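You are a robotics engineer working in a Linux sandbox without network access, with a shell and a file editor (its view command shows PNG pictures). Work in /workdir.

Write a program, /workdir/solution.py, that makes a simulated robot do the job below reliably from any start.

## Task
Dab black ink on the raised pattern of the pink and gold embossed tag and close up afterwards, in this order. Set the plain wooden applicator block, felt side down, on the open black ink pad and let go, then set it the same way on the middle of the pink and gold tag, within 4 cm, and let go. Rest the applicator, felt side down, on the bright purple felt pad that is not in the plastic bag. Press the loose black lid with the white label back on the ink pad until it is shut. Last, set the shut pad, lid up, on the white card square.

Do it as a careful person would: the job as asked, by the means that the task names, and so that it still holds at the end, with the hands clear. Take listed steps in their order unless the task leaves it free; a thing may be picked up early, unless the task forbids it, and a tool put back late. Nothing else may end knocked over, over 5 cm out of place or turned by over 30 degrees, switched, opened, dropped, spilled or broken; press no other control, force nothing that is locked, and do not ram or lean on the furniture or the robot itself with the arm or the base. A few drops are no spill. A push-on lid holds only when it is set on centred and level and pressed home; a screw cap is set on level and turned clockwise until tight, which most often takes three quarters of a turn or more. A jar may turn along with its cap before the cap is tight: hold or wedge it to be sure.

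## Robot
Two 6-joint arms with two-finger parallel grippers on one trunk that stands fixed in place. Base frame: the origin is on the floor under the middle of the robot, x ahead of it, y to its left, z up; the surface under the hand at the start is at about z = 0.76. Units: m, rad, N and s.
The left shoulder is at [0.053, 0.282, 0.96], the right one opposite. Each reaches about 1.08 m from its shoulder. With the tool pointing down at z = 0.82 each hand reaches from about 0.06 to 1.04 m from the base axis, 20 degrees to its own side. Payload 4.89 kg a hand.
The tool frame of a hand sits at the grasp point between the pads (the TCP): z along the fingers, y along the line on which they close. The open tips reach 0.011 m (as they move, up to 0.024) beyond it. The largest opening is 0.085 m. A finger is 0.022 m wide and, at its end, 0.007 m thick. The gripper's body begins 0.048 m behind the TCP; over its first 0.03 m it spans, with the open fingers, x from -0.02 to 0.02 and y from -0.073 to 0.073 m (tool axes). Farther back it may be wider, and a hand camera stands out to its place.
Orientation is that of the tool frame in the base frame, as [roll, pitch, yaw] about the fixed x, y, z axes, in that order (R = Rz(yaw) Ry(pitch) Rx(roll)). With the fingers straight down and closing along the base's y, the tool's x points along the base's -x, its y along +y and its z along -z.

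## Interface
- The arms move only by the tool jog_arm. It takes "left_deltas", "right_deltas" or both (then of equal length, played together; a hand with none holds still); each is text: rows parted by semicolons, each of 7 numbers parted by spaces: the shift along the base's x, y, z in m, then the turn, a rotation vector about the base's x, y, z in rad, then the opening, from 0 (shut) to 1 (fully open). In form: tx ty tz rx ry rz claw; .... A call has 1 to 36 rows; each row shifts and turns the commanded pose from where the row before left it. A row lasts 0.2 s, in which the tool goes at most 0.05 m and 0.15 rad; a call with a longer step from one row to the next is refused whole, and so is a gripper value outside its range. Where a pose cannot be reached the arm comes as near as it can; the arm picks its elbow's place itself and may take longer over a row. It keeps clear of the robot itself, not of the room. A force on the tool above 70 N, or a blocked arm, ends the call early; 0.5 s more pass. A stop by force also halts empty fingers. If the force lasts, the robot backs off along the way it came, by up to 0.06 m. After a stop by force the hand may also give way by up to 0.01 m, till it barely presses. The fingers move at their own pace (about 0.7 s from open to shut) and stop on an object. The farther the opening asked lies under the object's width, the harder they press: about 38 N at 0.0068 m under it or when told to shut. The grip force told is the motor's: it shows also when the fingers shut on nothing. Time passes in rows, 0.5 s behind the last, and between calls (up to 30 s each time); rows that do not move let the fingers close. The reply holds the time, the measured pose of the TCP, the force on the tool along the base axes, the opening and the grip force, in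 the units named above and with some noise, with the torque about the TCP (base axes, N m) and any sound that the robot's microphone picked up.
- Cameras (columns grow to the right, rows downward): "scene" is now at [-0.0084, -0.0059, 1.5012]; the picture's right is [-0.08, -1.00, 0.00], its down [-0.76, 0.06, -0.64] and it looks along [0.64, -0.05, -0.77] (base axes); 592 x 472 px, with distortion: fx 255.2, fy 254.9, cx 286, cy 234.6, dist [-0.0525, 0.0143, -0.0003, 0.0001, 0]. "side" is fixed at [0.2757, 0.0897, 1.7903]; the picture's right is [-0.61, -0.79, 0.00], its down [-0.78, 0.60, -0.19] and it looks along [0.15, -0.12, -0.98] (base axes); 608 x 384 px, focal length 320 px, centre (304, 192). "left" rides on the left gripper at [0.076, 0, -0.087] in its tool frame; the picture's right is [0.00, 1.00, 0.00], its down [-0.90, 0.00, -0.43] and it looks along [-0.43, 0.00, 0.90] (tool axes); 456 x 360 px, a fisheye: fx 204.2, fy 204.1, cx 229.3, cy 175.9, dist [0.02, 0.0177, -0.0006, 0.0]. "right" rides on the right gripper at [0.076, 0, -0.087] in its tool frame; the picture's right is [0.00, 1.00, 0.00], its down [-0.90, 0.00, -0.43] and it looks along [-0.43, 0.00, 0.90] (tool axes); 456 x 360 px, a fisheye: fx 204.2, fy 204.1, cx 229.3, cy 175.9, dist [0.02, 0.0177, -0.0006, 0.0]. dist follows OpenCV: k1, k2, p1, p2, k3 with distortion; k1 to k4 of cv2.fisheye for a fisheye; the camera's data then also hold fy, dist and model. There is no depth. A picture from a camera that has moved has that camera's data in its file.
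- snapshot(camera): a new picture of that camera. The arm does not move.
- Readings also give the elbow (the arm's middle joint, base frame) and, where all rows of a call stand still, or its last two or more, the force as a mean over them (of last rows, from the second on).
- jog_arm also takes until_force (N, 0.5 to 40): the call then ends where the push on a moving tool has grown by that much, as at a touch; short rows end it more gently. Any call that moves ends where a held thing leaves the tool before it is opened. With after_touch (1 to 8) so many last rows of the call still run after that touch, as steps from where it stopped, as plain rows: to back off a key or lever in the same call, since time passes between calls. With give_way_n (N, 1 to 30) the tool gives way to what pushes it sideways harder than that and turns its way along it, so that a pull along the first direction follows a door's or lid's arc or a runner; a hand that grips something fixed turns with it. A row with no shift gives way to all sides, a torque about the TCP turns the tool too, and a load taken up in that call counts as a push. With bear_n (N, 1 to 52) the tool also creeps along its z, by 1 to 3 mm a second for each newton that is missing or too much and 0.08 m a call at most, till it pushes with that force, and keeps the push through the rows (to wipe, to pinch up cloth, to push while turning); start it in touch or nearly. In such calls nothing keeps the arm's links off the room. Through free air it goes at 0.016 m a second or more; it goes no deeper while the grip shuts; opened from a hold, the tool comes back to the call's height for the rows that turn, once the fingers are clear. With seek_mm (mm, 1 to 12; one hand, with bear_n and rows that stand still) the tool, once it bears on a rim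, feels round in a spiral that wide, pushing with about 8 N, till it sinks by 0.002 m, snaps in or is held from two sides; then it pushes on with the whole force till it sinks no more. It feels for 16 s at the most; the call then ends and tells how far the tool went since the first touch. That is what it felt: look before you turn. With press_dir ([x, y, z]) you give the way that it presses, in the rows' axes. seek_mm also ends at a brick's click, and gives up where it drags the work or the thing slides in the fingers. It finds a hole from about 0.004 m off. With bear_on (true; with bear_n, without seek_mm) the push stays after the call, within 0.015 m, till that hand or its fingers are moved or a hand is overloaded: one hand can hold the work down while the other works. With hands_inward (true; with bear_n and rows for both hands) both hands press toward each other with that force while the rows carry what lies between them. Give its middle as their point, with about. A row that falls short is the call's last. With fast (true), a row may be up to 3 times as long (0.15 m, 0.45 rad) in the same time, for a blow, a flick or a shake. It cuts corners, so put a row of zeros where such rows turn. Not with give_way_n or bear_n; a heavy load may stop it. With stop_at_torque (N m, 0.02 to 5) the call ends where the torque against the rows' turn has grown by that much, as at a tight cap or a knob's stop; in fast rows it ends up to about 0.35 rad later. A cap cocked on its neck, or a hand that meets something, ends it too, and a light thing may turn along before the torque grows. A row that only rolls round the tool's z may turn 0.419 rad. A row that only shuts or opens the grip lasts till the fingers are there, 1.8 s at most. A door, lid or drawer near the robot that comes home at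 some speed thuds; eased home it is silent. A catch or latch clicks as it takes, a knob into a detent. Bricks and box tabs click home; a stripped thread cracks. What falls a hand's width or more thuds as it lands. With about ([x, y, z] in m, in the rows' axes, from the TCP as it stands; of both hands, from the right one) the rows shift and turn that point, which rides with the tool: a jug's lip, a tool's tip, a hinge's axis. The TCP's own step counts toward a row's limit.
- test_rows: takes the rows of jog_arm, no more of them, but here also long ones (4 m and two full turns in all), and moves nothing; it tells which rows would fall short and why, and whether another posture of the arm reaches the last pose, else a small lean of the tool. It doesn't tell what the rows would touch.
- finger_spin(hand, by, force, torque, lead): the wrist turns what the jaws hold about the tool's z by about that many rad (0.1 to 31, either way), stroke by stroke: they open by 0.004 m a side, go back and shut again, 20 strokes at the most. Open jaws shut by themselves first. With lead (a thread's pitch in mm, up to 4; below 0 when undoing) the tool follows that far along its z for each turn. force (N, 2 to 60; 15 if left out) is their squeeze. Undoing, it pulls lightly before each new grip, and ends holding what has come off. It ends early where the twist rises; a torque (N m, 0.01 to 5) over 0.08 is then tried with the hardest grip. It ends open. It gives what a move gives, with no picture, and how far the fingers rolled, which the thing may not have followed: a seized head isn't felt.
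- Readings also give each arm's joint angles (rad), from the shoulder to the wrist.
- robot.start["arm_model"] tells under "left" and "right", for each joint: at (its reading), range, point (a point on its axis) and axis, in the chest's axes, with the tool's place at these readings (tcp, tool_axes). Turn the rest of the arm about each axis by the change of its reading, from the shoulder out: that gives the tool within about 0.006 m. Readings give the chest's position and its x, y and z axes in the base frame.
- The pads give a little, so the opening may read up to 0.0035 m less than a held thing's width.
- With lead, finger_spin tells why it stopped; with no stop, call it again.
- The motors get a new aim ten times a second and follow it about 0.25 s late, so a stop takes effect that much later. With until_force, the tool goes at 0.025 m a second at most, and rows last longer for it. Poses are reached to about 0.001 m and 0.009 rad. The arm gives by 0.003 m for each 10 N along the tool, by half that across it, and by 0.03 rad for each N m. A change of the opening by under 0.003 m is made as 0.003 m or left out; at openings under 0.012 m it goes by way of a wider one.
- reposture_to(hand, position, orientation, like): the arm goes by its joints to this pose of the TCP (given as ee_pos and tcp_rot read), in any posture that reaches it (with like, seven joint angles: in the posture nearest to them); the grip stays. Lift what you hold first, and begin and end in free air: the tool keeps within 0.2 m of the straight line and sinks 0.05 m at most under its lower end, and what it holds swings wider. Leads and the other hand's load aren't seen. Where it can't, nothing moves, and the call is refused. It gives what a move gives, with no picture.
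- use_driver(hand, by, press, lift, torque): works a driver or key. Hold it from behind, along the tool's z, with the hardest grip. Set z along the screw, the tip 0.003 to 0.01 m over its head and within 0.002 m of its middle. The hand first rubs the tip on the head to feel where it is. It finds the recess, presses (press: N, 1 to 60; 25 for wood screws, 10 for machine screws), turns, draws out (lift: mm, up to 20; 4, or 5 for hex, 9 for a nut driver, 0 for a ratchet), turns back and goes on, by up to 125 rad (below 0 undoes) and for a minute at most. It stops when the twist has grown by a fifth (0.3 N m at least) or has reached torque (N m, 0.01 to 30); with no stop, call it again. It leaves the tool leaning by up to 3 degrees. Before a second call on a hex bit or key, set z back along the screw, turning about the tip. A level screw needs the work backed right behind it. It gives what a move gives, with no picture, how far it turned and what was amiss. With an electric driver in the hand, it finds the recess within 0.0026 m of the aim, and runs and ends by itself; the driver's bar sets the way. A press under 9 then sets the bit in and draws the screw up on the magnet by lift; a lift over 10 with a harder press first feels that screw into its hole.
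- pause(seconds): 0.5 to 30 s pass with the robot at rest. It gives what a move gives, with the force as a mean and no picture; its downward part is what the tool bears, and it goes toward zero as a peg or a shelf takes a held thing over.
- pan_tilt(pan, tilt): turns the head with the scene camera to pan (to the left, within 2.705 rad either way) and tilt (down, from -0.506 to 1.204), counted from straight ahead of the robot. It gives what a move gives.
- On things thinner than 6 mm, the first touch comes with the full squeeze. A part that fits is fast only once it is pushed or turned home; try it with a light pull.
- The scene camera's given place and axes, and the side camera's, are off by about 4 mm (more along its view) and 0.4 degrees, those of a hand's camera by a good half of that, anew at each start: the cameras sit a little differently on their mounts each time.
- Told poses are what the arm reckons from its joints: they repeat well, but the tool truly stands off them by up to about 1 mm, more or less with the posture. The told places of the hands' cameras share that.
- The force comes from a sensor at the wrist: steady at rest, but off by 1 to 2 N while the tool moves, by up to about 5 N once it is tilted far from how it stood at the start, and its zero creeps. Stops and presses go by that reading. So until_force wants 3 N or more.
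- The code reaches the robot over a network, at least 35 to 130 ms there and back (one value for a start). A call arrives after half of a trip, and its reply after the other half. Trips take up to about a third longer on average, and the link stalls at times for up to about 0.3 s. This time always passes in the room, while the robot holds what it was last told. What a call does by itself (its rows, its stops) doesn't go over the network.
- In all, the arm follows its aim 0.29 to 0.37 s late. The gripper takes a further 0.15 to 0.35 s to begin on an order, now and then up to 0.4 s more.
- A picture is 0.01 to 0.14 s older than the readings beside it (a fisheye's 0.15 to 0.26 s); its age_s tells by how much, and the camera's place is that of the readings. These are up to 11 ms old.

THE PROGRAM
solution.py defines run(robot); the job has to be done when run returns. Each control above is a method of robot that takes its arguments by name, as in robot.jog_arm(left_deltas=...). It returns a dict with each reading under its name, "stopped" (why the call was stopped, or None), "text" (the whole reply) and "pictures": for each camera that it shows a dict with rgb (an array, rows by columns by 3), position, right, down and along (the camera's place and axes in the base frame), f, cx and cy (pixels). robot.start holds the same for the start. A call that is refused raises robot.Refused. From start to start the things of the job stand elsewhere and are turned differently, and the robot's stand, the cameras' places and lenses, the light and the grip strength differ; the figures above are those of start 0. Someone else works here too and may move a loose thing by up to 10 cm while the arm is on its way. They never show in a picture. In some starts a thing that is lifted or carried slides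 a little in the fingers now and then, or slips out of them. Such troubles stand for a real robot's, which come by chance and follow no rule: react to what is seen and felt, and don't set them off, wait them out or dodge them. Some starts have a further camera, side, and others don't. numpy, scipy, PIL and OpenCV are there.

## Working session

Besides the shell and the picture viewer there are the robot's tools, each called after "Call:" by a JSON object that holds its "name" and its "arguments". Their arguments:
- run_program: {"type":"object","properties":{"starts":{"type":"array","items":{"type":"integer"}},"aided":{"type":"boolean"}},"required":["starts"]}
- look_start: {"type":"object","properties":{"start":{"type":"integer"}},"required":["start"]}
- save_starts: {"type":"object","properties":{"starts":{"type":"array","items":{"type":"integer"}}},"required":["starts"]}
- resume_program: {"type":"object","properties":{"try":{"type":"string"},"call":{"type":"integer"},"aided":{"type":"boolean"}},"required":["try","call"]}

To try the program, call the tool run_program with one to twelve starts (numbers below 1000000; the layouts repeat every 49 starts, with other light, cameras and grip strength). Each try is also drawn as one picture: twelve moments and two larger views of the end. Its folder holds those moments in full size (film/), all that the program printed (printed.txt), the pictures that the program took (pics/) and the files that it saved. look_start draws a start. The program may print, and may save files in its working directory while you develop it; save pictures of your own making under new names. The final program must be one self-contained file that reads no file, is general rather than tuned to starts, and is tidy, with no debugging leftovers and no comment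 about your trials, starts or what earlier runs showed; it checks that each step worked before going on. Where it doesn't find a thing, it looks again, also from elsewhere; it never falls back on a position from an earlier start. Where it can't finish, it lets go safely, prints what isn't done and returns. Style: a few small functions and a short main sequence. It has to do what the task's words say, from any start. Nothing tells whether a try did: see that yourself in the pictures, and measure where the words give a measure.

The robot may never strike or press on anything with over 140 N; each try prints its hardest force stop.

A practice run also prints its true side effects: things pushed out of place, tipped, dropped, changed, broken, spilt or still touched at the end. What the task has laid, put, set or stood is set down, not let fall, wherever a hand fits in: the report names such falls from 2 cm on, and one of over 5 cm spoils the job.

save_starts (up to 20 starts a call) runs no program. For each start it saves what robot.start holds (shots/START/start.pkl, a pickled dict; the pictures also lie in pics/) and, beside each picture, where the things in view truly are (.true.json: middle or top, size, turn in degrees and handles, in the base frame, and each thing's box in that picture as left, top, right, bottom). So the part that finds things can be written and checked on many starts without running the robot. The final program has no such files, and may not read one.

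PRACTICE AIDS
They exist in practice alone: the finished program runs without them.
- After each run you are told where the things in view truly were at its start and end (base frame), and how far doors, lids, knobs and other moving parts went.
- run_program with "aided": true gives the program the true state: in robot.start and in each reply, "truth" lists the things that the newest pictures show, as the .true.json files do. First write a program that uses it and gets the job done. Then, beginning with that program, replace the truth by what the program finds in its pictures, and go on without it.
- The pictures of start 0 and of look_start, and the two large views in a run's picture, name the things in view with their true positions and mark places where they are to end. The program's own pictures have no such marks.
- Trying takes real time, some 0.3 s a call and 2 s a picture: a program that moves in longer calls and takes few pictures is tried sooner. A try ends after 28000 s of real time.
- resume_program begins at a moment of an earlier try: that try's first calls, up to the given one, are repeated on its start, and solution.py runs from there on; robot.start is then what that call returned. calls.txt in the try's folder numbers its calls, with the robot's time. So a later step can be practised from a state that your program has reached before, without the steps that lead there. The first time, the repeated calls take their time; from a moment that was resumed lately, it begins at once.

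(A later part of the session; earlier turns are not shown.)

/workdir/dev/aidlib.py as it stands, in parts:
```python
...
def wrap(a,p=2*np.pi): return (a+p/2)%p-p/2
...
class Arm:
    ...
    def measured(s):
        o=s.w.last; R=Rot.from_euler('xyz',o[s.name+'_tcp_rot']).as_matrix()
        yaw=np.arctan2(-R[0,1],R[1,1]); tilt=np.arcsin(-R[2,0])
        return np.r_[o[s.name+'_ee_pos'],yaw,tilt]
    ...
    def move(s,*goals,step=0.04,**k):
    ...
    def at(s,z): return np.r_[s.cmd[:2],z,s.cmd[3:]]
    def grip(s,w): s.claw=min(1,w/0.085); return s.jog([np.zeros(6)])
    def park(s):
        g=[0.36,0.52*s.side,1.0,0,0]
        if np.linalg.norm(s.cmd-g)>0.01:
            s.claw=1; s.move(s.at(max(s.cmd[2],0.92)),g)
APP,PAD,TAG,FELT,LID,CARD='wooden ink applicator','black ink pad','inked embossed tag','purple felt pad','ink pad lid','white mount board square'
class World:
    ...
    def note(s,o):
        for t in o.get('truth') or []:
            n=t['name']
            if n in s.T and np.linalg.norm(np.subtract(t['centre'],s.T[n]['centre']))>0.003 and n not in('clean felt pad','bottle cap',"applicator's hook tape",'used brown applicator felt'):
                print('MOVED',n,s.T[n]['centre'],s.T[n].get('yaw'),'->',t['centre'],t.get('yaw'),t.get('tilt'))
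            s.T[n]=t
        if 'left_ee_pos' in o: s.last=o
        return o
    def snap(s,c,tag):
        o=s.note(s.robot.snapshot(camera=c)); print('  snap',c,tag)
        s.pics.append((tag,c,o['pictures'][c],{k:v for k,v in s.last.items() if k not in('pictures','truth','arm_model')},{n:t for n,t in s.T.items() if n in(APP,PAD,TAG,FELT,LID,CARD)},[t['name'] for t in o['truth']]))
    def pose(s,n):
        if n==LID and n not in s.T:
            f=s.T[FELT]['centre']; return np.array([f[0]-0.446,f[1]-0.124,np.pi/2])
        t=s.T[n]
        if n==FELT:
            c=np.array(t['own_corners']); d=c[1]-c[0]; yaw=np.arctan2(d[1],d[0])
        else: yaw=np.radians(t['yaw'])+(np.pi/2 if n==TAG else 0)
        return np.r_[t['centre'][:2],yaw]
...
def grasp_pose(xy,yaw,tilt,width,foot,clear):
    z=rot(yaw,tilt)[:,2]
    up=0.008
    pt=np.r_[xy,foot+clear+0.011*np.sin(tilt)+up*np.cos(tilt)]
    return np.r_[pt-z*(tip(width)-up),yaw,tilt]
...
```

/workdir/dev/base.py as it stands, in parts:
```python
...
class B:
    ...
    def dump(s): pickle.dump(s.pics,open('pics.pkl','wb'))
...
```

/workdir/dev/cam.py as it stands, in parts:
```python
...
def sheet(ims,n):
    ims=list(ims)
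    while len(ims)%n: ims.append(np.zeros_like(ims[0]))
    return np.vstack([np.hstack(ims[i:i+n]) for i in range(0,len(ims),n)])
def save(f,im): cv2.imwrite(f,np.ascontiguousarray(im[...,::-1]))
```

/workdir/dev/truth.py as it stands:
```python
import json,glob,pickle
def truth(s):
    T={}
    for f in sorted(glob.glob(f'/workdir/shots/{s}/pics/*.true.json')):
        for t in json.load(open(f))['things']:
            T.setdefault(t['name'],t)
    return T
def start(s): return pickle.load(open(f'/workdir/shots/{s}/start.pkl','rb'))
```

Call:
{"name": "run_program", "arguments": {"starts": [2,47], "aided": true}}

```text
start 2: the program ran to its end; ended at 44 s after 36 calls; force stops 0; side effects: applicator is still touched; craft sheet is still touched; picture: runs/010_start2/film.png
truly, at the start (base frame, m): wooden ink applicator middle [0.702, 0.139, 0.773], turned 78.0 degrees; black ink pad middle [0.613, -0.16, 0.768], turned -141.0 degrees; inked embossed tag middle [0.31, 0.179, 0.761], turned -153.0 degrees; purple felt pad middle [0.866, 0.124, 0.761], its own corners [[0.841, 0.131, 0.761], [0.866, 0.103, 0.761], [0.886, 0.113, 0.761], [0.868, 0.147, 0.761]], 100% lying open; white mount board square middle [0.447, -0.208, 0.761], turned -172.0 degrees; press lever middle [0.818, -0.385, 0.997], turned to -0.0 degrees (shut 0.0, open 80.0); upper die middle [0.762, -0.385, 0.848], slid to -0.0 (shut 0.0, open 0.038); fluted lid middle [0.621, 0.339, 0.78], turned -120.0 degrees; embossing powder jar middle [0.621, 0.339, 0.771], turned -120.0 degrees; embossing press middle [0.77, -0.385, 0.837], turned -90.0 degrees; stained craft sheet middle [0.698, 0.125, 0.761], its own corners [[0.552, 0.226, 0.76], [0.566, 0.006, 0.76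], [0.844, 0.024, 0.76], [0.83, 0.244, 0.76]], 100% lying open; ink pad lid middle [0.42, 0.0, 0.766], turned -90.0 degrees; smooth foil tag middle [0.78, -0.211, 0.761], turned -94.0 degrees; green felt pad middle [0.744, 0.335, 0.77], its own corners [[0.723, 0.345, 0.766], [0.739, 0.313, 0.771], [0.764, 0.323, 0.774], [0.751, 0.357, 0.77]], 100% lying open; speckled grey felt pad middle [0.776, 0.245, 0.762], its own corners [[0.753, 0.261, 0.761], [0.754, 0.232, 0.762], [0.798, 0.23, 0.762], [0.798, 0.258, 0.761]], 100% lying open; clean felt pad middle [0.745, 0.327, 0.763], its own corners [[0.735, 0.348, 0.762], [0.721, 0.326, 0.764], [0.755, 0.307, 0.765], [0.77, 0.328, 0.762]], 100% lying open
truly, at the end (base frame, m): wooden ink applicator middle [0.702, -0.041, 0.843], turned 78.0 degrees; black ink pad middle [0.613, -0.16, 0.768], turned -141.0 degrees; inked embossed tag middle [0.31, 0.179, 0.761], turned -153.0 degrees; purple felt pad middle [0.866, 0.124, 0.761], its own corners [[0.841, 0.131, 0.761], [0.866, 0.103, 0.761], [0.886, 0.113, 0.761], [0.868, 0.147, 0.761]], 100% lying open; white mount board square middle [0.447, -0.208, 0.761], turned -172.0 degrees; speckled grey felt pad middle [0.776, 0.245, 0.762], its own corners [[0.753, 0.261, 0.761], [0.754, 0.232, 0.762], [0.798, 0.23, 0.762], [0.798, 0.259, 0.761]], 100% lying open; stained craft sheet middle [0.699, 0.125, 0.761], its own corners [[0.553, 0.226, 0.76], [0.566, 0.006, 0.76], [0.845, 0.024, 0.76], [0.831, 0.244, 0.76]], 100% lying open; black felt pad middle [0.794, 0.208, 0.762], its own corners [[0.775, 0.224, 0.762], [0.775, 0.195, 0.762], [0.811, 0.192, 0.762], [0.817, 0.222, 0.762]], 100% lying open; clean felt pad middle [0.745, 0.327, 0.763], its own corners [[0.735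, 0.348, 0.762], [0.721, 0.326, 0.764], [0.755, 0.307, 0.765], [0.77, 0.328, 0.762]], 100% lying open; clean felt pad middle [0.752, 0.329, 0.767], its own corners [[0.742, 0.343, 0.764], [0.739, 0.314, 0.766], [0.762, 0.314, 0.769], [0.767, 0.344, 0.769]], 100% lying open; green felt pad middle [0.744, 0.335, 0.77], its own corners [[0.723, 0.345, 0.766], [0.739, 0.313, 0.771], [0.764, 0.323, 0.774], [0.751, 0.357, 0.77]], 100% lying open; tan felt pad middle [0.74, 0.337, 0.767], its own corners [[0.722, 0.353, 0.763], [0.734, 0.316, 0.768], [0.757, 0.323, 0.771], [0.749, 0.359, 0.766]], 100% lying open; embossed silver tag middle [0.755, -0.099, 0.761], turned -82.0 degrees; fluted lid middle [0.621, 0.339, 0.78], turned -120.0 degrees; magenta felt pad middle [0.757, 0.359, 0.765], its own corners [[0.748, 0.372, 0.762], [0.735, 0.352, 0.762], [0.767, 0.344, 0.767], [0.779, 0.367, 0.768]], 100% lying open; violet felt pad middle [0.794, 0.341, 0.767], its own corners [[0.773, 0.356, 0.77], [0.77, 0.326, 0.767], [0.815, 0.325, 0.765], [0.818, 0.357, 0.768]], 100% lying open
truly, parts that move: press lever turns from 0 (shut) to 80 (open) degrees: -0 at the start, -0 to -0 on the way, -0 at the end; upper die slides from 0 (shut) to 38 (open) mm: -0 at the start, -0 to -0 on the way, -0 at the end
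0.079, 0.775] 78.0 -> [0.702, 0.059, 0.776] 78.0 0
  r 5 {} -> 32.8 [0.7017, 0.0592, 0.7916] [77.9 -0. ] [-0.1, 0.9, -0.5] 0.036 33.2 []
  snap scene 0.08
SHEET ([0.699, 0.125, 0.761], 0.763, [[0.552, 0.226, 0.76], [0.566, 0.006, 0.76], [0.845, 0.024, 0.76], [0.831, 0.244, 0.76]]) None [-1.7, -1.6, 9.1] [-0.1, 0.9, -0.5]
MOVED wooden ink applicator [0.702, 0.059, 0.776] 78.0 -> [0.702, 0.039, 0.775] 78.0 0
  r 5 {} -> 34.7 [0.7015, 0.0396, 0.791] [77.9 -0. ] [0.2, 0.7, -0.1] 0.036 33.0 []
  snap scene 0.1
SHEET ([0.699, 0.125, 0.761], 0.763, [[0.552, 0.226, 0.76], [0.566, 0.006, 0.76], [0.845, 0.024, 0.76], [0.831, 0.244, 0.76]]) None [-1.1, -1.3, 8.4] [0.2, 0.7, -0.1]
MOVED wooden ink applicator [0.702, 0.039, 0.775] 78.0 -> [0.702, 0.019, 0.775] 78.0 0
  r 4 {} -> 36.4 [0.7017, 0.0192, 0.7909] [77.8  0. ] [0.2, 1.1, -0.5] 0.036 33.2 []
  snap scene 0.12
SHEET ([0.699, 0.125, 0.761], 0.763, [[0.552, 0.226, 0.76], [0.566, 0.006, 0.76], [0.845, 0.024, 0.76], [0.831, 0.244, 0.76]]) None [-1.8, -1.2, 8.6] [0.2, 1.1, -0.5]
MOVED wooden ink applicator [0.702, 0.019, 0.775] 78.0 -> [0.702, -0.001, 0.775] 78.0 0
  r 5 {} -> 38.2 [0.7024, -0.0002, 0.7912] [77.9 -0. ] [0.3, 0.5, 0.6] 0.036 32.6 []
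  snap scene 0.14
SHEET ([0.699, 0.125, 0.761], 0.763, [[0.553, 0.226, 0.76], [0.566, 0.006, 0.76], [0.845, 0.024, 0.76], [0.831, 0.244, 0.76]]) None [-2.0, -1.2, 8.9] [0.3, 0.5, 0.6]
MOVED wooden ink applicator [0.702, -0.001, 0.775] 78.0 -> [0.702, -0.021, 0.775] 78.0 0
  r 4 {} -> 40.0 [0.702, -0.0207, 0.7913] [77.9 -0. ] [0.0, 0.8, -0.6] 0.036 32.8 []
  snap scene 0.16
SHEET ([0.699, 0.125, 0.761], 0.763, [[0.552, 0.226, 0.76], [0.566, 0.006, 0.76], [0.845, 0.024, 0.76], [0.831, 0.244, 0.76]]) None [-1.8, -1.4, 9.1] [0.0, 0.8, -0.6]
MOVED wooden ink applicator [0.702, -0.021, 0.775] 78.0 -> [0.702, -0.041, 0.775] 78.0 0
  r 4 {} -> 41.6 [0.7022, -0.0405, 0.7912] [77.9 -0. ] [-0.2, 0.4, -0.9] 0.036 32.9 []
  snap scene 0.18
SHEET ([0.699, 0.125, 0.761], 0.763, [[0.553, 0.226, 0.76], [0.566, 0.006, 0.76], [0.845, 0.024, 0.76], [0.831, 0.244, 0.76]]) None [-1.4, -1.6, 8.4] [-0.2, 0.4, -0.9]
MOVED wooden ink applicator [0.702, -0.041, 0.775] 78.0 -> [0.702, -0.041, 0.843] 78.0 0
  r 2 {} -> 43.0 [0.7015, -0.0409, 0.8593] [77.9 -0. ] [0.3, 0.1, -0.3] 0.036 33.1 []
  snap scene up
SHEET ([0.699, 0.125, 0.761], 0.763, [[0.553, 0.226, 0.76], [0.566, 0.006, 0.76], [0.845, 0.024, 0.76], [0.831, 0.244, 0.76]]) None [-1.0, -1.5, 8.3] [0.3, 0.1, -0.3]
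  snap right e
  snap left e

start 47: the program ran to its end; ended at 42 s after 36 calls; force stops 0; side effects: applicator is still touched; craft sheet is still touched; picture: runs/010_start47/film.png
truly, at the start (base frame, m): wooden ink applicator middle [0.814, 0.044, 0.773], turned -13.0 degrees; black ink pad middle [0.608, -0.238, 0.768], turned 65.0 degrees; inked embossed tag middle [0.483, 0.259, 0.761], turned -6.0 degrees; purple felt pad middle [0.966, 0.074, 0.761], its own corners [[0.941, 0.081, 0.761], [0.966, 0.053, 0.761], [0.986, 0.063, 0.761], [0.968, 0.097, 0.761]], 100% lying open; white mount board square middle [0.423, -0.149, 0.761], turned 0.0 degrees; fluted lid middle [0.721, 0.289, 0.78], turned -120.0 degrees; embossing powder jar middle [0.721, 0.289, 0.771], turned -120.0 degrees; ink pad lid middle [0.52, -0.05, 0.766], turned -90.0 degrees; foil tape roll middle [0.806, 0.347, 0.768], turned -90.0 degrees; green felt pad middle [0.844, 0.285, 0.77], its own corners [[0.823, 0.295, 0.766], [0.839, 0.263, 0.771], [0.863, 0.273, 0.774], [0.851, 0.307, 0.77]], 100% lying open; tan felt pad middle [0.84, 0.287, 0.767], its own corners [[0.822, 0.303, 0.763], [0.834, 0.266, 0.768], [0.857, 0.273, 0.771], [0.849, 0.309, 0.766]], 100% lying open; clean felt pad middle [0.845, 0.277, 0.763], its own corners [[0.835, 0.298, 0.762], [0.821, 0.276, 0.764], [0.855, 0.256, 0.765], [0.87, 0.278, 0.762]], 100% lying open; clean felt pad middle [0.852, 0.279, 0.767], its own corners [[0.842, 0.293, 0.764], [0.839, 0.264, 0.766], [0.862, 0.264, 0.769], [0.867, 0.294, 0.769]], 100% lying open; stained craft sheet middle [0.798, 0.075, 0.761], its own corners [[0.652, 0.176, 0.76], [0.666, -0.044, 0.76], [0.944, -0.026, 0.76],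 [0.93, 0.194, 0.76]], 100% lying open; magenta felt pad middle [0.857, 0.309, 0.765], its own corners [[0.848, 0.322, 0.762], [0.835, 0.302, 0.762], [0.867, 0.294, 0.767], [0.879, 0.316, 0.768]], 100% lying open; speckled grey felt pad middle [0.876, 0.195, 0.762], its own corners [[0.853, 0.211, 0.761], [0.854, 0.182, 0.762], [0.898, 0.179, 0.762], [0.898, 0.208, 0.761]], 100% lying open
truly, at the end (base frame, m): wooden ink applicator middle [0.815, -0.135, 0.844], turned -13.0 degrees; black ink pad middle [0.608, -0.238, 0.768], turned 65.0 degrees; inked embossed tag middle [0.483, 0.259, 0.761], turned -6.0 degrees; purple felt pad middle [0.966, 0.074, 0.761], its own corners [[0.941, 0.081, 0.761], [0.966, 0.053, 0.761], [0.986, 0.063, 0.761], [0.968, 0.097, 0.761]], 100% lying open; white mount board square middle [0.423, -0.149, 0.761], turned 0.0 degrees; stained craft sheet middle [0.796, 0.075, 0.76], its own corners [[0.654, 0.182, 0.76], [0.66, -0.038, 0.76], [0.938, -0.031, 0.76], [0.933, 0.189, 0.76]], 100% lying open; black felt pad middle [0.895, 0.155, 0.762], its own corners [[0.876, 0.171, 0.762], [0.875, 0.143, 0.762], [0.911, 0.138, 0.762], [0.919, 0.168, 0.762]], 100% lying open; speckled grey felt pad middle [0.88, 0.191, 0.762], its own corners [[0.86, 0.211, 0.761], [0.856, 0.182, 0.762], [0.899, 0.173, 0.762], [0.904, 0.201, 0.761]], 100% lying open; embossed silver tag middle [0.855, -0.149, 0.761], turned -82.0 degrees; green felt pad middle [0.844, 0.285, 0.77], its own corners [[0.823, 0.295, 0.766], [0.839, 0.263, 0.771], [0.863, 0.273, 0.774], [0.851, 0.307, 0.77]], 100% lying open; blue ink bottle middle [0.961, 0.189, 0.792], turned -86.0 degrees; bottle cap middle [0.961, 0.189, 0.814], turned -86.0 degrees; smooth foil tag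 middle [0.88, -0.261, 0.761], turned -94.0 degrees; fluted lid middle [0.721, 0.289, 0.78], turned -120.0 degrees; embossing powder jar middle [0.721, 0.289, 0.771], turned -120.0 degrees; violet felt pad middle [0.894, 0.291, 0.767], its own corners [[0.873, 0.306, 0.77], [0.87, 0.275, 0.767], [0.915, 0.275, 0.765], [0.918, 0.307, 0.768]], 100% lying open
truly, parts that move: upper die slides from 0 (shut) to 38 (open) mm: -0 at the start, -0 to -0 on the way, -0 at the end; press lever turns from 0 (shut) to 80 (open) degrees: -0 at the start, -0 to -0 on the way, -0 at the end
, -0.035, 0.775] -13.0 1
  r 5 {} -> 31.8 [0.8145, -0.035, 0.7912] [-12.9   0.1] [-0.3, 0.6, -0.3] 0.036 22.2 []
  snap scene 0.08
SHEET ([0.796, 0.075, 0.76], 0.76, [[0.654, 0.182, 0.76], [0.659, -0.038, 0.76], [0.938, -0.031, 0.76], [0.933, 0.189, 0.76]]) None [-0.3, -0.8, 8.5] [-0.3, 0.6, -0.3]
MOVED wooden ink applicator [0.815, -0.035, 0.775] -13.0 -> [0.815, -0.055, 0.775] -13.0 1
  r 5 {} -> 33.7 [0.8146, -0.0548, 0.7911] [-12.9   0.1] [0.4, 0.6, 0.3] 0.036 21.9 []
  snap scene 0.1
SHEET ([0.796, 0.075, 0.76], 0.76, [[0.654, 0.182, 0.76], [0.659, -0.038, 0.76], [0.938, -0.031, 0.76], [0.933, 0.189, 0.76]]) None [-0.3, -0.9, 7.9] [0.4, 0.6, 0.3]
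MOVED wooden ink applicator [0.815, -0.055, 0.775] -13.0 -> [0.815, -0.076, 0.775] -13.0 1
  r 4 {} -> 35.3 [0.8149, -0.0754, 0.7913] [-12.9   0.1] [-0.4, 0.3, -0.5] 0.036 21.9 []
  snap scene 0.12
SHEET ([0.796, 0.075, 0.76], 0.76, [[0.654, 0.182, 0.76], [0.659, -0.038, 0.76], [0.938, -0.031, 0.76], [0.933, 0.189, 0.76]]) None [0.0, -0.8, 8.1] [-0.4, 0.3, -0.5]
MOVED wooden ink applicator [0.815, -0.076, 0.775] -13.0 -> [0.815, -0.095, 0.775] -13.0 1
  r 5 {} -> 37.1 [0.8143, -0.0949, 0.7911] [-12.9   0.1] [0.5, 0.8, -0.3] 0.036 21.6 []
  snap scene 0.14
SHEET ([0.796, 0.075, 0.76], 0.76, [[0.654, 0.182, 0.76], [0.659, -0.038, 0.76], [0.938, -0.031, 0.76], [0.933, 0.189, 0.76]]) None [-0.2, -1.0, 8.6] [0.5, 0.8, -0.3]
MOVED wooden ink applicator [0.815, -0.095, 0.775] -13.0 -> [0.815, -0.115, 0.775] -13.0 1
  r 4 {} -> 38.8 [0.8142, -0.1152, 0.791] [-12.9   0.1] [0.1, 1.2, 0.0] 0.036 21.7 []
  snap scene 0.16
SHEET ([0.796, 0.075, 0.76], 0.76, [[0.654, 0.182, 0.76], [0.659, -0.038, 0.76], [0.938, -0.031, 0.76], [0.933, 0.189, 0.76]]) None [0.1, -0.9, 8.4] [0.1, 1.2, 0.0]
MOVED wooden ink applicator [0.815, -0.115, 0.775] -13.0 -> [0.815, -0.135, 0.775] -13.0 1
  r 5 {} -> 40.6 [0.8147, -0.1346, 0.7914] [-12.9   0.1] [0.0, 0.3, 0.0] 0.036 21.5 []
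  snap scene 0.18
SHEET ([0.796, 0.075, 0.76], 0.76, [[0.654, 0.182, 0.76], [0.659, -0.038, 0.76], [0.938, -0.031, 0.76], [0.933, 0.189, 0.76]]) None [0.0, -1.4, 8.4] [0.0, 0.3, 0.0]
MOVED wooden ink applicator [0.815, -0.135, 0.775] -13.0 -> [0.815, -0.135, 0.844] -13.0 1
  r 2 {} -> 41.8 [0.814, -0.1345, 0.8598] [-12.9   0.1] [-0.2, 0.1, -0.4] 0.036 21.2 []
  snap scene up
SHEET ([0.796, 0.075, 0.76], 0.76, [[0.654, 0.182, 0.76], [0.66, -0.038, 0.76], [0.938, -0.031, 0.76], [0.933, 0.189, 0.76]]) None [0.3, -0.9, 8.4] [-0.2, 0.1, -0.4]
  snap right e
  snap left e
```

View /workdir/runs/010_start2/film.png

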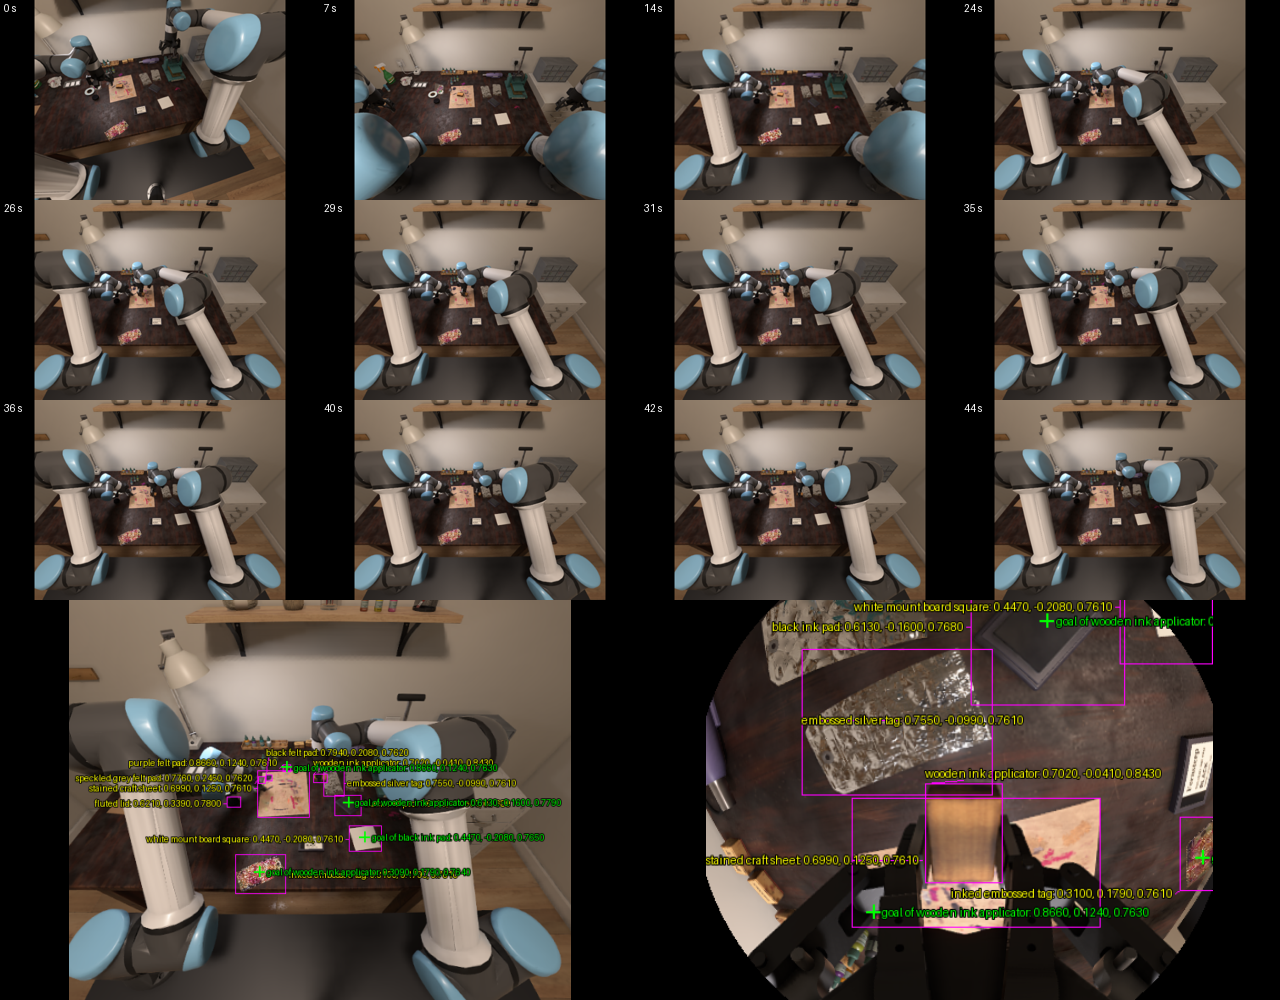

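```bash
cd /workdir && grep SHEET runs/010_start47/printed.txt | cut -c1-220; grep -l "used brown" -r shots/*/pics/*.true.json | head; python3 - <<'EOF'
import sys; sys.path.insert(0,'/workdir/dev')
from truth import *
for s in range(49):
    T=truth(s)
    for n in T:
        if 'used brown' in n or 'hook' in n: print(s,T[n])
EOF
```

```text
SHEET ([0.798, 0.075, 0.761], 0.767, [[0.652, 0.176, 0.76], [0.667, -0.044, 0.761], [0.944, -0.026, 0.762], [0.93, 0.194, 0.76]]) None [-0.9, -0.5, 8.1] [0.1, -0.5, 0.7]
SHEET ([0.796, 0.076, 0.761], 0.765, [[0.654, 0.182, 0.76], [0.66, -0.038, 0.76], [0.938, -0.031, 0.76], [0.933, 0.189, 0.76]]) None [-0.4, -0.4, 8.3] [0.0, 1.8, -0.5]
SHEET ([0.795, 0.076, 0.762], 0.766, [[0.655, 0.185, 0.76], [0.657, -0.035, 0.76], [0.935, -0.034, 0.76], [0.934, 0.186, 0.76]]) None [0.4, -1.4, 8.4] [-0.2, 1.9, -0.4]
SHEET ([0.796, 0.075, 0.76], 0.76, [[0.654, 0.182, 0.76], [0.659, -0.038, 0.76], [0.938, -0.031, 0.76], [0.933, 0.189, 0.76]]) None [0.3, -0.7, 8.6] [-0.7, 0.5, -0.2]
SHEET ([0.796, 0.075, 0.76], 0.76, [[0.654, 0.182, 0.76], [0.659, -0.038, 0.76], [0.938, -0.031, 0.76], [0.933, 0.189, 0.76]]) None [0.1, -0.8, 8.4] [0.2, 0.9, -0.3]
SHEET ([0.796, 0.075, 0.76], 0.76, [[0.654, 0.182, 0.76], [0.659, -0.038, 0.76], [0.938, -0.031, 0.76], [0.933, 0.189, 0.76]]) None [-0.3, -0.8, 8.5] [-0.3, 0.6, -0.3]
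SHEET ([0.796, 0.075, 0.76], 0.76, [[0.654, 0.182, 0.76], [0.659, -0.038, 0.76], [0.938, -0.031, 0.76], [0.933, 0.189, 0.76]]) None [-0.3, -0.9, 7.9] [0.4, 0.6, 0.3]
SHEET ([0.796, 0.075, 0.76], 0.76, [[0.654, 0.182, 0.76], [0.659, -0.038, 0.76], [0.938, -0.031, 0.76], [0.933, 0.189, 0.76]]) None [0.0, -0.8, 8.1] [-0.4, 0.3, -0.5]
SHEET ([0.796, 0.075, 0.76], 0.76, [[0.654, 0.182, 0.76], [0.659, -0.038, 0.76], [0.938, -0.031, 0.76], [0.933, 0.189, 0.76]]) None [-0.2, -1.0, 8.6] [0.5, 0.8, -0.3]
SHEET ([0.796, 0.075, 0.76], 0.76, [[0.654, 0.182, 0.76], [0.659, -0.038, 0.76], [0.938, -0.031, 0.76], [0.933, 0.189, 0.76]]) None [0.1, -0.9, 8.4] [0.1, 1.2, 0.0]
SHEET ([0.796, 0.075, 0.76], 0.76, [[0.654, 0.182, 0.76], [0.659, -0.038, 0.76], [0.938, -0.031, 0.76], [0.933, 0.189, 0.76]]) None [0.0, -1.4, 8.4] [0.0, 0.3, 0.0]
SHEET ([0.796, 0.075, 0.76], 0.76, [[0.654, 0.182, 0.76], [0.66, -0.038, 0.76], [0.938, -0.031, 0.76], [0.933, 0.189, 0.76]]) None [0.3, -0.9, 8.4] [-0.2, 0.1, -0.4]
shots/45/pics/000_left.true.json
shots/45/pics/000_right.true.json
shots/45/pics/000_scene.true.json
shots/45/pics/000_side.true.json
45 {'name': 'used brown applicator felt', 'centre': [0.744, 0.307, 0.761], 'size': [0.05, 0.032, 0.003], 'yaw': -51.0, 'tilt': 180, 'foot_top_z': [0.76, 0.763]}
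```

```bash
cd /workdir && grep SHEET runs/010_start2/printed.txt | cut -c1-220; ls runs/010_start2/pics runs/010_start47/pics; python3 - <<'EOF'
import sys,pickle; sys.path.insert(0,'/workdir/dev')
from cam import *
ims=[]
for r in ('010_start2','010_start47'):
    P=pickle.load(open(f'/workdir/runs/{r}/pics.pkl','rb'))
    for tag,c,p,rd,T,names in P:
        if tag=='e': ims.append(cv2.resize(p['rgb'],None,fx=1.5,fy=1.5,interpolation=cv2.INTER_CUBIC)); print(r,c,[n for n in names if 'appl' in n])
save('/workdir/dev/v.png',sheet(ims,2))
EOF
```

```text
SHEET ([0.699, 0.125, 0.761], 0.763, [[0.552, 0.227, 0.76], [0.566, 0.006, 0.76], [0.845, 0.024, 0.76], [0.831, 0.244, 0.76]]) None [-1.5, -1.5, 8.7] [0.4, 0.5, 0.5]
SHEET ([0.699, 0.125, 0.761], 0.763, [[0.552, 0.226, 0.76], [0.566, 0.006, 0.76], [0.845, 0.024, 0.76], [0.831, 0.244, 0.76]]) None [-1.7, -1.6, 8.9] [0.1, 1.0, -0.2]
SHEET ([0.699, 0.125, 0.761], 0.763, [[0.553, 0.226, 0.76], [0.566, 0.006, 0.76], [0.845, 0.024, 0.76], [0.831, 0.244, 0.76]]) None [-1.3, -1.4, 8.4] [0.2, 0.9, 0.0]
SHEET ([0.699, 0.125, 0.761], 0.763, [[0.552, 0.226, 0.76], [0.566, 0.006, 0.76], [0.845, 0.024, 0.76], [0.831, 0.244, 0.76]]) None [-1.4, -1.3, 8.8] [0.2, 0.7, -0.1]
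SHEET ([0.699, 0.125, 0.761], 0.763, [[0.552, 0.226, 0.76], [0.566, 0.006, 0.76], [0.845, 0.024, 0.76], [0.831, 0.244, 0.76]]) None [-1.7, -1.1, 8.8] [0.1, 1.2, -0.2]
SHEET ([0.699, 0.125, 0.761], 0.763, [[0.552, 0.226, 0.76], [0.566, 0.006, 0.76], [0.845, 0.024, 0.76], [0.831, 0.244, 0.76]]) None [-1.7, -1.6, 9.1] [-0.1, 0.9, -0.5]
SHEET ([0.699, 0.125, 0.761], 0.763, [[0.552, 0.226, 0.76], [0.566, 0.006, 0.76], [0.845, 0.024, 0.76], [0.831, 0.244, 0.76]]) None [-1.1, -1.3, 8.4] [0.2, 0.7, -0.1]
SHEET ([0.699, 0.125, 0.761], 0.763, [[0.552, 0.226, 0.76], [0.566, 0.006, 0.76], [0.845, 0.024, 0.76], [0.831, 0.244, 0.76]]) None [-1.8, -1.2, 8.6] [0.2, 1.1, -0.5]
SHEET ([0.699, 0.125, 0.761], 0.763, [[0.553, 0.226, 0.76], [0.566, 0.006, 0.76], [0.845, 0.024, 0.76], [0.831, 0.244, 0.76]]) None [-2.0, -1.2, 8.9] [0.3, 0.5, 0.6]
SHEET ([0.699, 0.125, 0.761], 0.763, [[0.552, 0.226, 0.76], [0.566, 0.006, 0.76], [0.845, 0.024, 0.76], [0.831, 0.244, 0.76]]) None [-1.8, -1.4, 9.1] [0.0, 0.8, -0.6]
SHEET ([0.699, 0.125, 0.761], 0.763, [[0.553, 0.226, 0.76], [0.566, 0.006, 0.76], [0.845, 0.024, 0.76], [0.831, 0.244, 0.76]]) None [-1.4, -1.6, 8.4] [-0.2, 0.4, -0.9]
SHEET ([0.699, 0.125, 0.761], 0.763, [[0.553, 0.226, 0.76], [0.566, 0.006, 0.76], [0.845, 0.024, 0.76], [0.831, 0.244, 0.76]]) None [-1.0, -1.5, 8.3] [0.3, 0.1, -0.3]
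runs/010_start2/pics:
000_left.json
000_left.png
000_right.json
000_right.png
000_scene.json
000_scene.png
000_side.json
000_side.png
005_scene.json
005_scene.png
014_scene.json
014_scene.png
017_scene.json
017_scene.png
019_scene.json
019_scene.png
021_scene.json
021_scene.png
023_scene.json
023_scene.png
025_scene.json
025_scene.png
027_scene.json
027_scene.png
029_scene.json
029_scene.png
031_scene.json
031_scene.png
033_scene.json
033_scene.png
035_scene.json
035_scene.png
037_scene.json
037_scene.png
038_right.json
038_right.png
039_left.json
039_left.png

runs/010_start47/pics:
000_left.json
000_left.png
000_right.json
000_right.png
000_scene.json
000_scene.png
000_side.json
000_side.png
005_scene.json
005_scene.png
014_scene.json
014_scene.png
017_scene.json
017_scene.png
019_scene.json
019_scene.png
021_scene.json
021_scene.png
023_scene.json
023_scene.png
025_scene.json
025_scene.png
027_scene.json
027_scene.png
029_scene.json
029_scene.png
031_scene.json
031_scene.png
033_scene.json
033_scene.png
035_scene.json
035_scene.png
037_scene.json
037_scene.png
038_right.json
038_right.png
039_left.json
039_left.png
010_start2 right ['wooden ink applicator']
010_start2 left ['wooden ink applicator']
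010_start47 right ['wooden ink applicator']
010_start47 left ['wooden ink applicator']
```

View /workdir/dev/v.png

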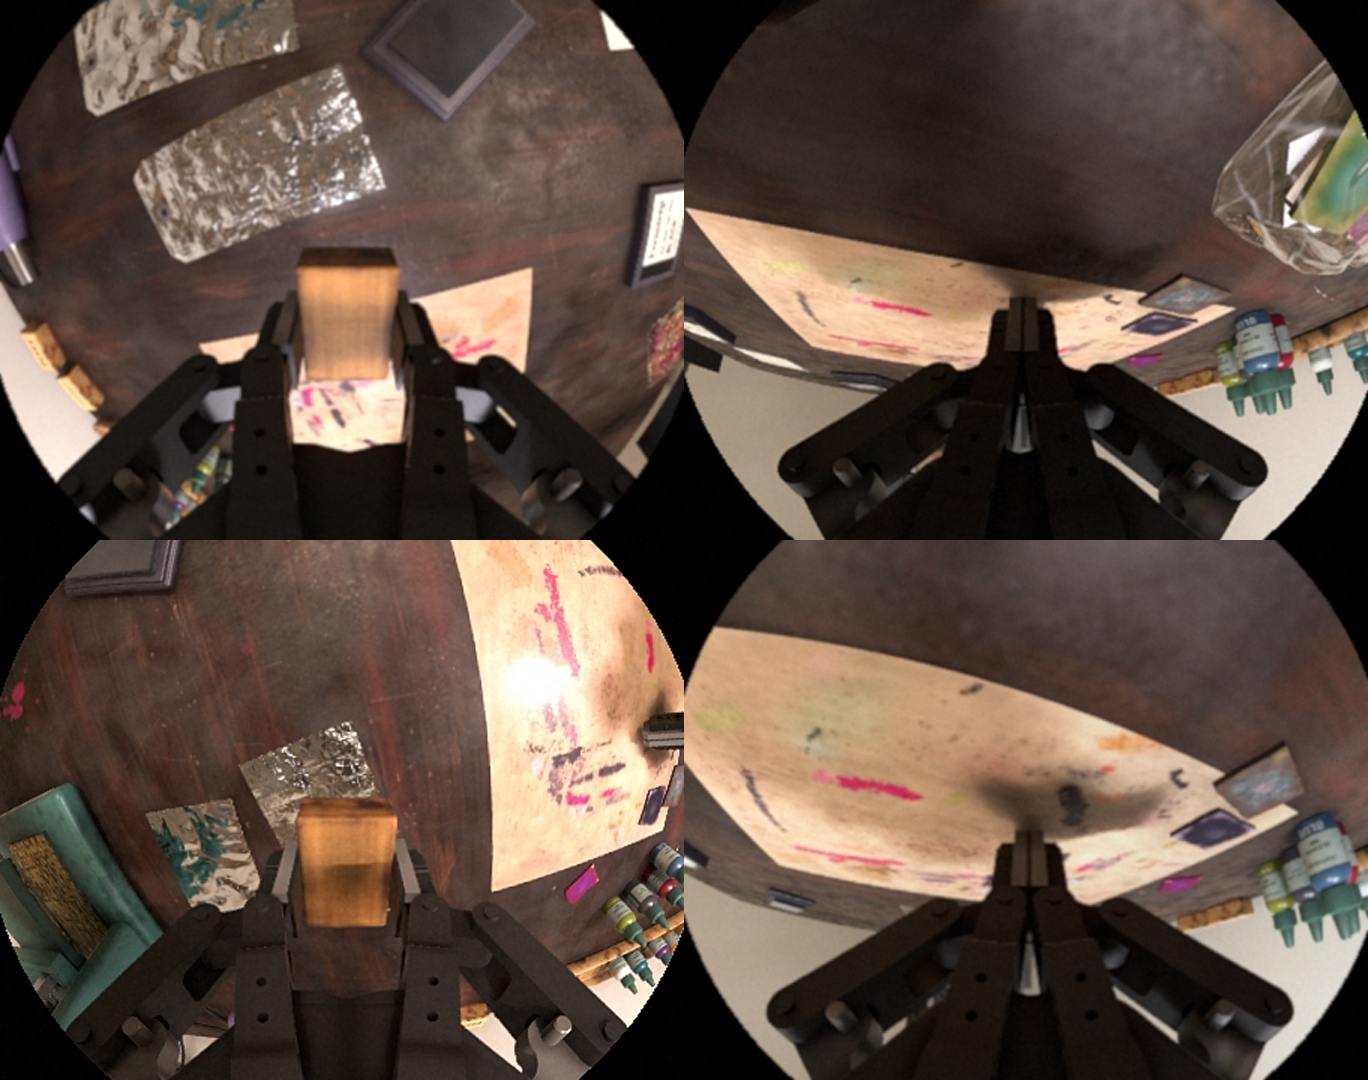

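```bash
cd /workdir && cat > dev/exp_tips.py <<'EOF'

def run(robot):
    w=World(robot)
    for a in w.arms: a.park()
    w.note(robot.pan_tilt(pan=0.0,tilt=0.85)); w.snap('scene','s')
    def sh(tag):
        w.snap('scene',tag)
        t=w.T.get('stained craft sheet'); a=w.T[APP]; print('SHEET',tag,t['centre'],t['top_z'],'app',a['centre'],a['foot_top_z'],a['tilt'], w.T.get('used brown applicator felt',{}).get('centre'),w.last[arm.name+'_wrist_force'],arm.measured()[2]); return t['top_z']
    L,R=w.arms; p=w.pose(APP); arm=L if p[1]>0 else R
    sh('begin')
    for k,wd in ((0,0.036),(1,0.056),(0,0.036)):
        p=w.pose(APP)
        yaw=wrap(p[2]+k*np.pi/2+0.5*arm.side,np.pi)-0.5*arm.side
        a=grasp_pose(p[:2],yaw,0,wd,0.76,0.006)
        arm.claw=(wd+0.012)/0.085; arm.move(np.r_[a[:2],0.84,a[3:]],a+[0,0,.02,0,0]); arm.move(a,step=0.01); arm.grip(wd+0.004)
        arm.move(a-[0,0,.012,0,0],step=0.002,until_force=10); arm.move(arm.at(arm.cmd[2]-0.003),step=0.002); sh('pressed %d'%k)
        arm.grip(0); sh('shut')
        z=arm.cmd[2]
        arm.move(arm.at(z+0.012),step=0.002); top=sh('lifted')
        arm.move(arm.at(z-0.003),step=0.002,until_force=3.5); arm.grip(wd+0.012); arm.move(arm.at(0.84)); sh('released')
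        if top<0.7615: break
    arm.park(); robot.pan_tilt(pan=0.0,tilt=-0.4)
    pickle.dump(w.pics,open('pics.pkl','wb')); print('.\n'*900)
EOF
cat dev/aidlib.py dev/exp_tips.py > solution.py
```

```text
(no output)
```

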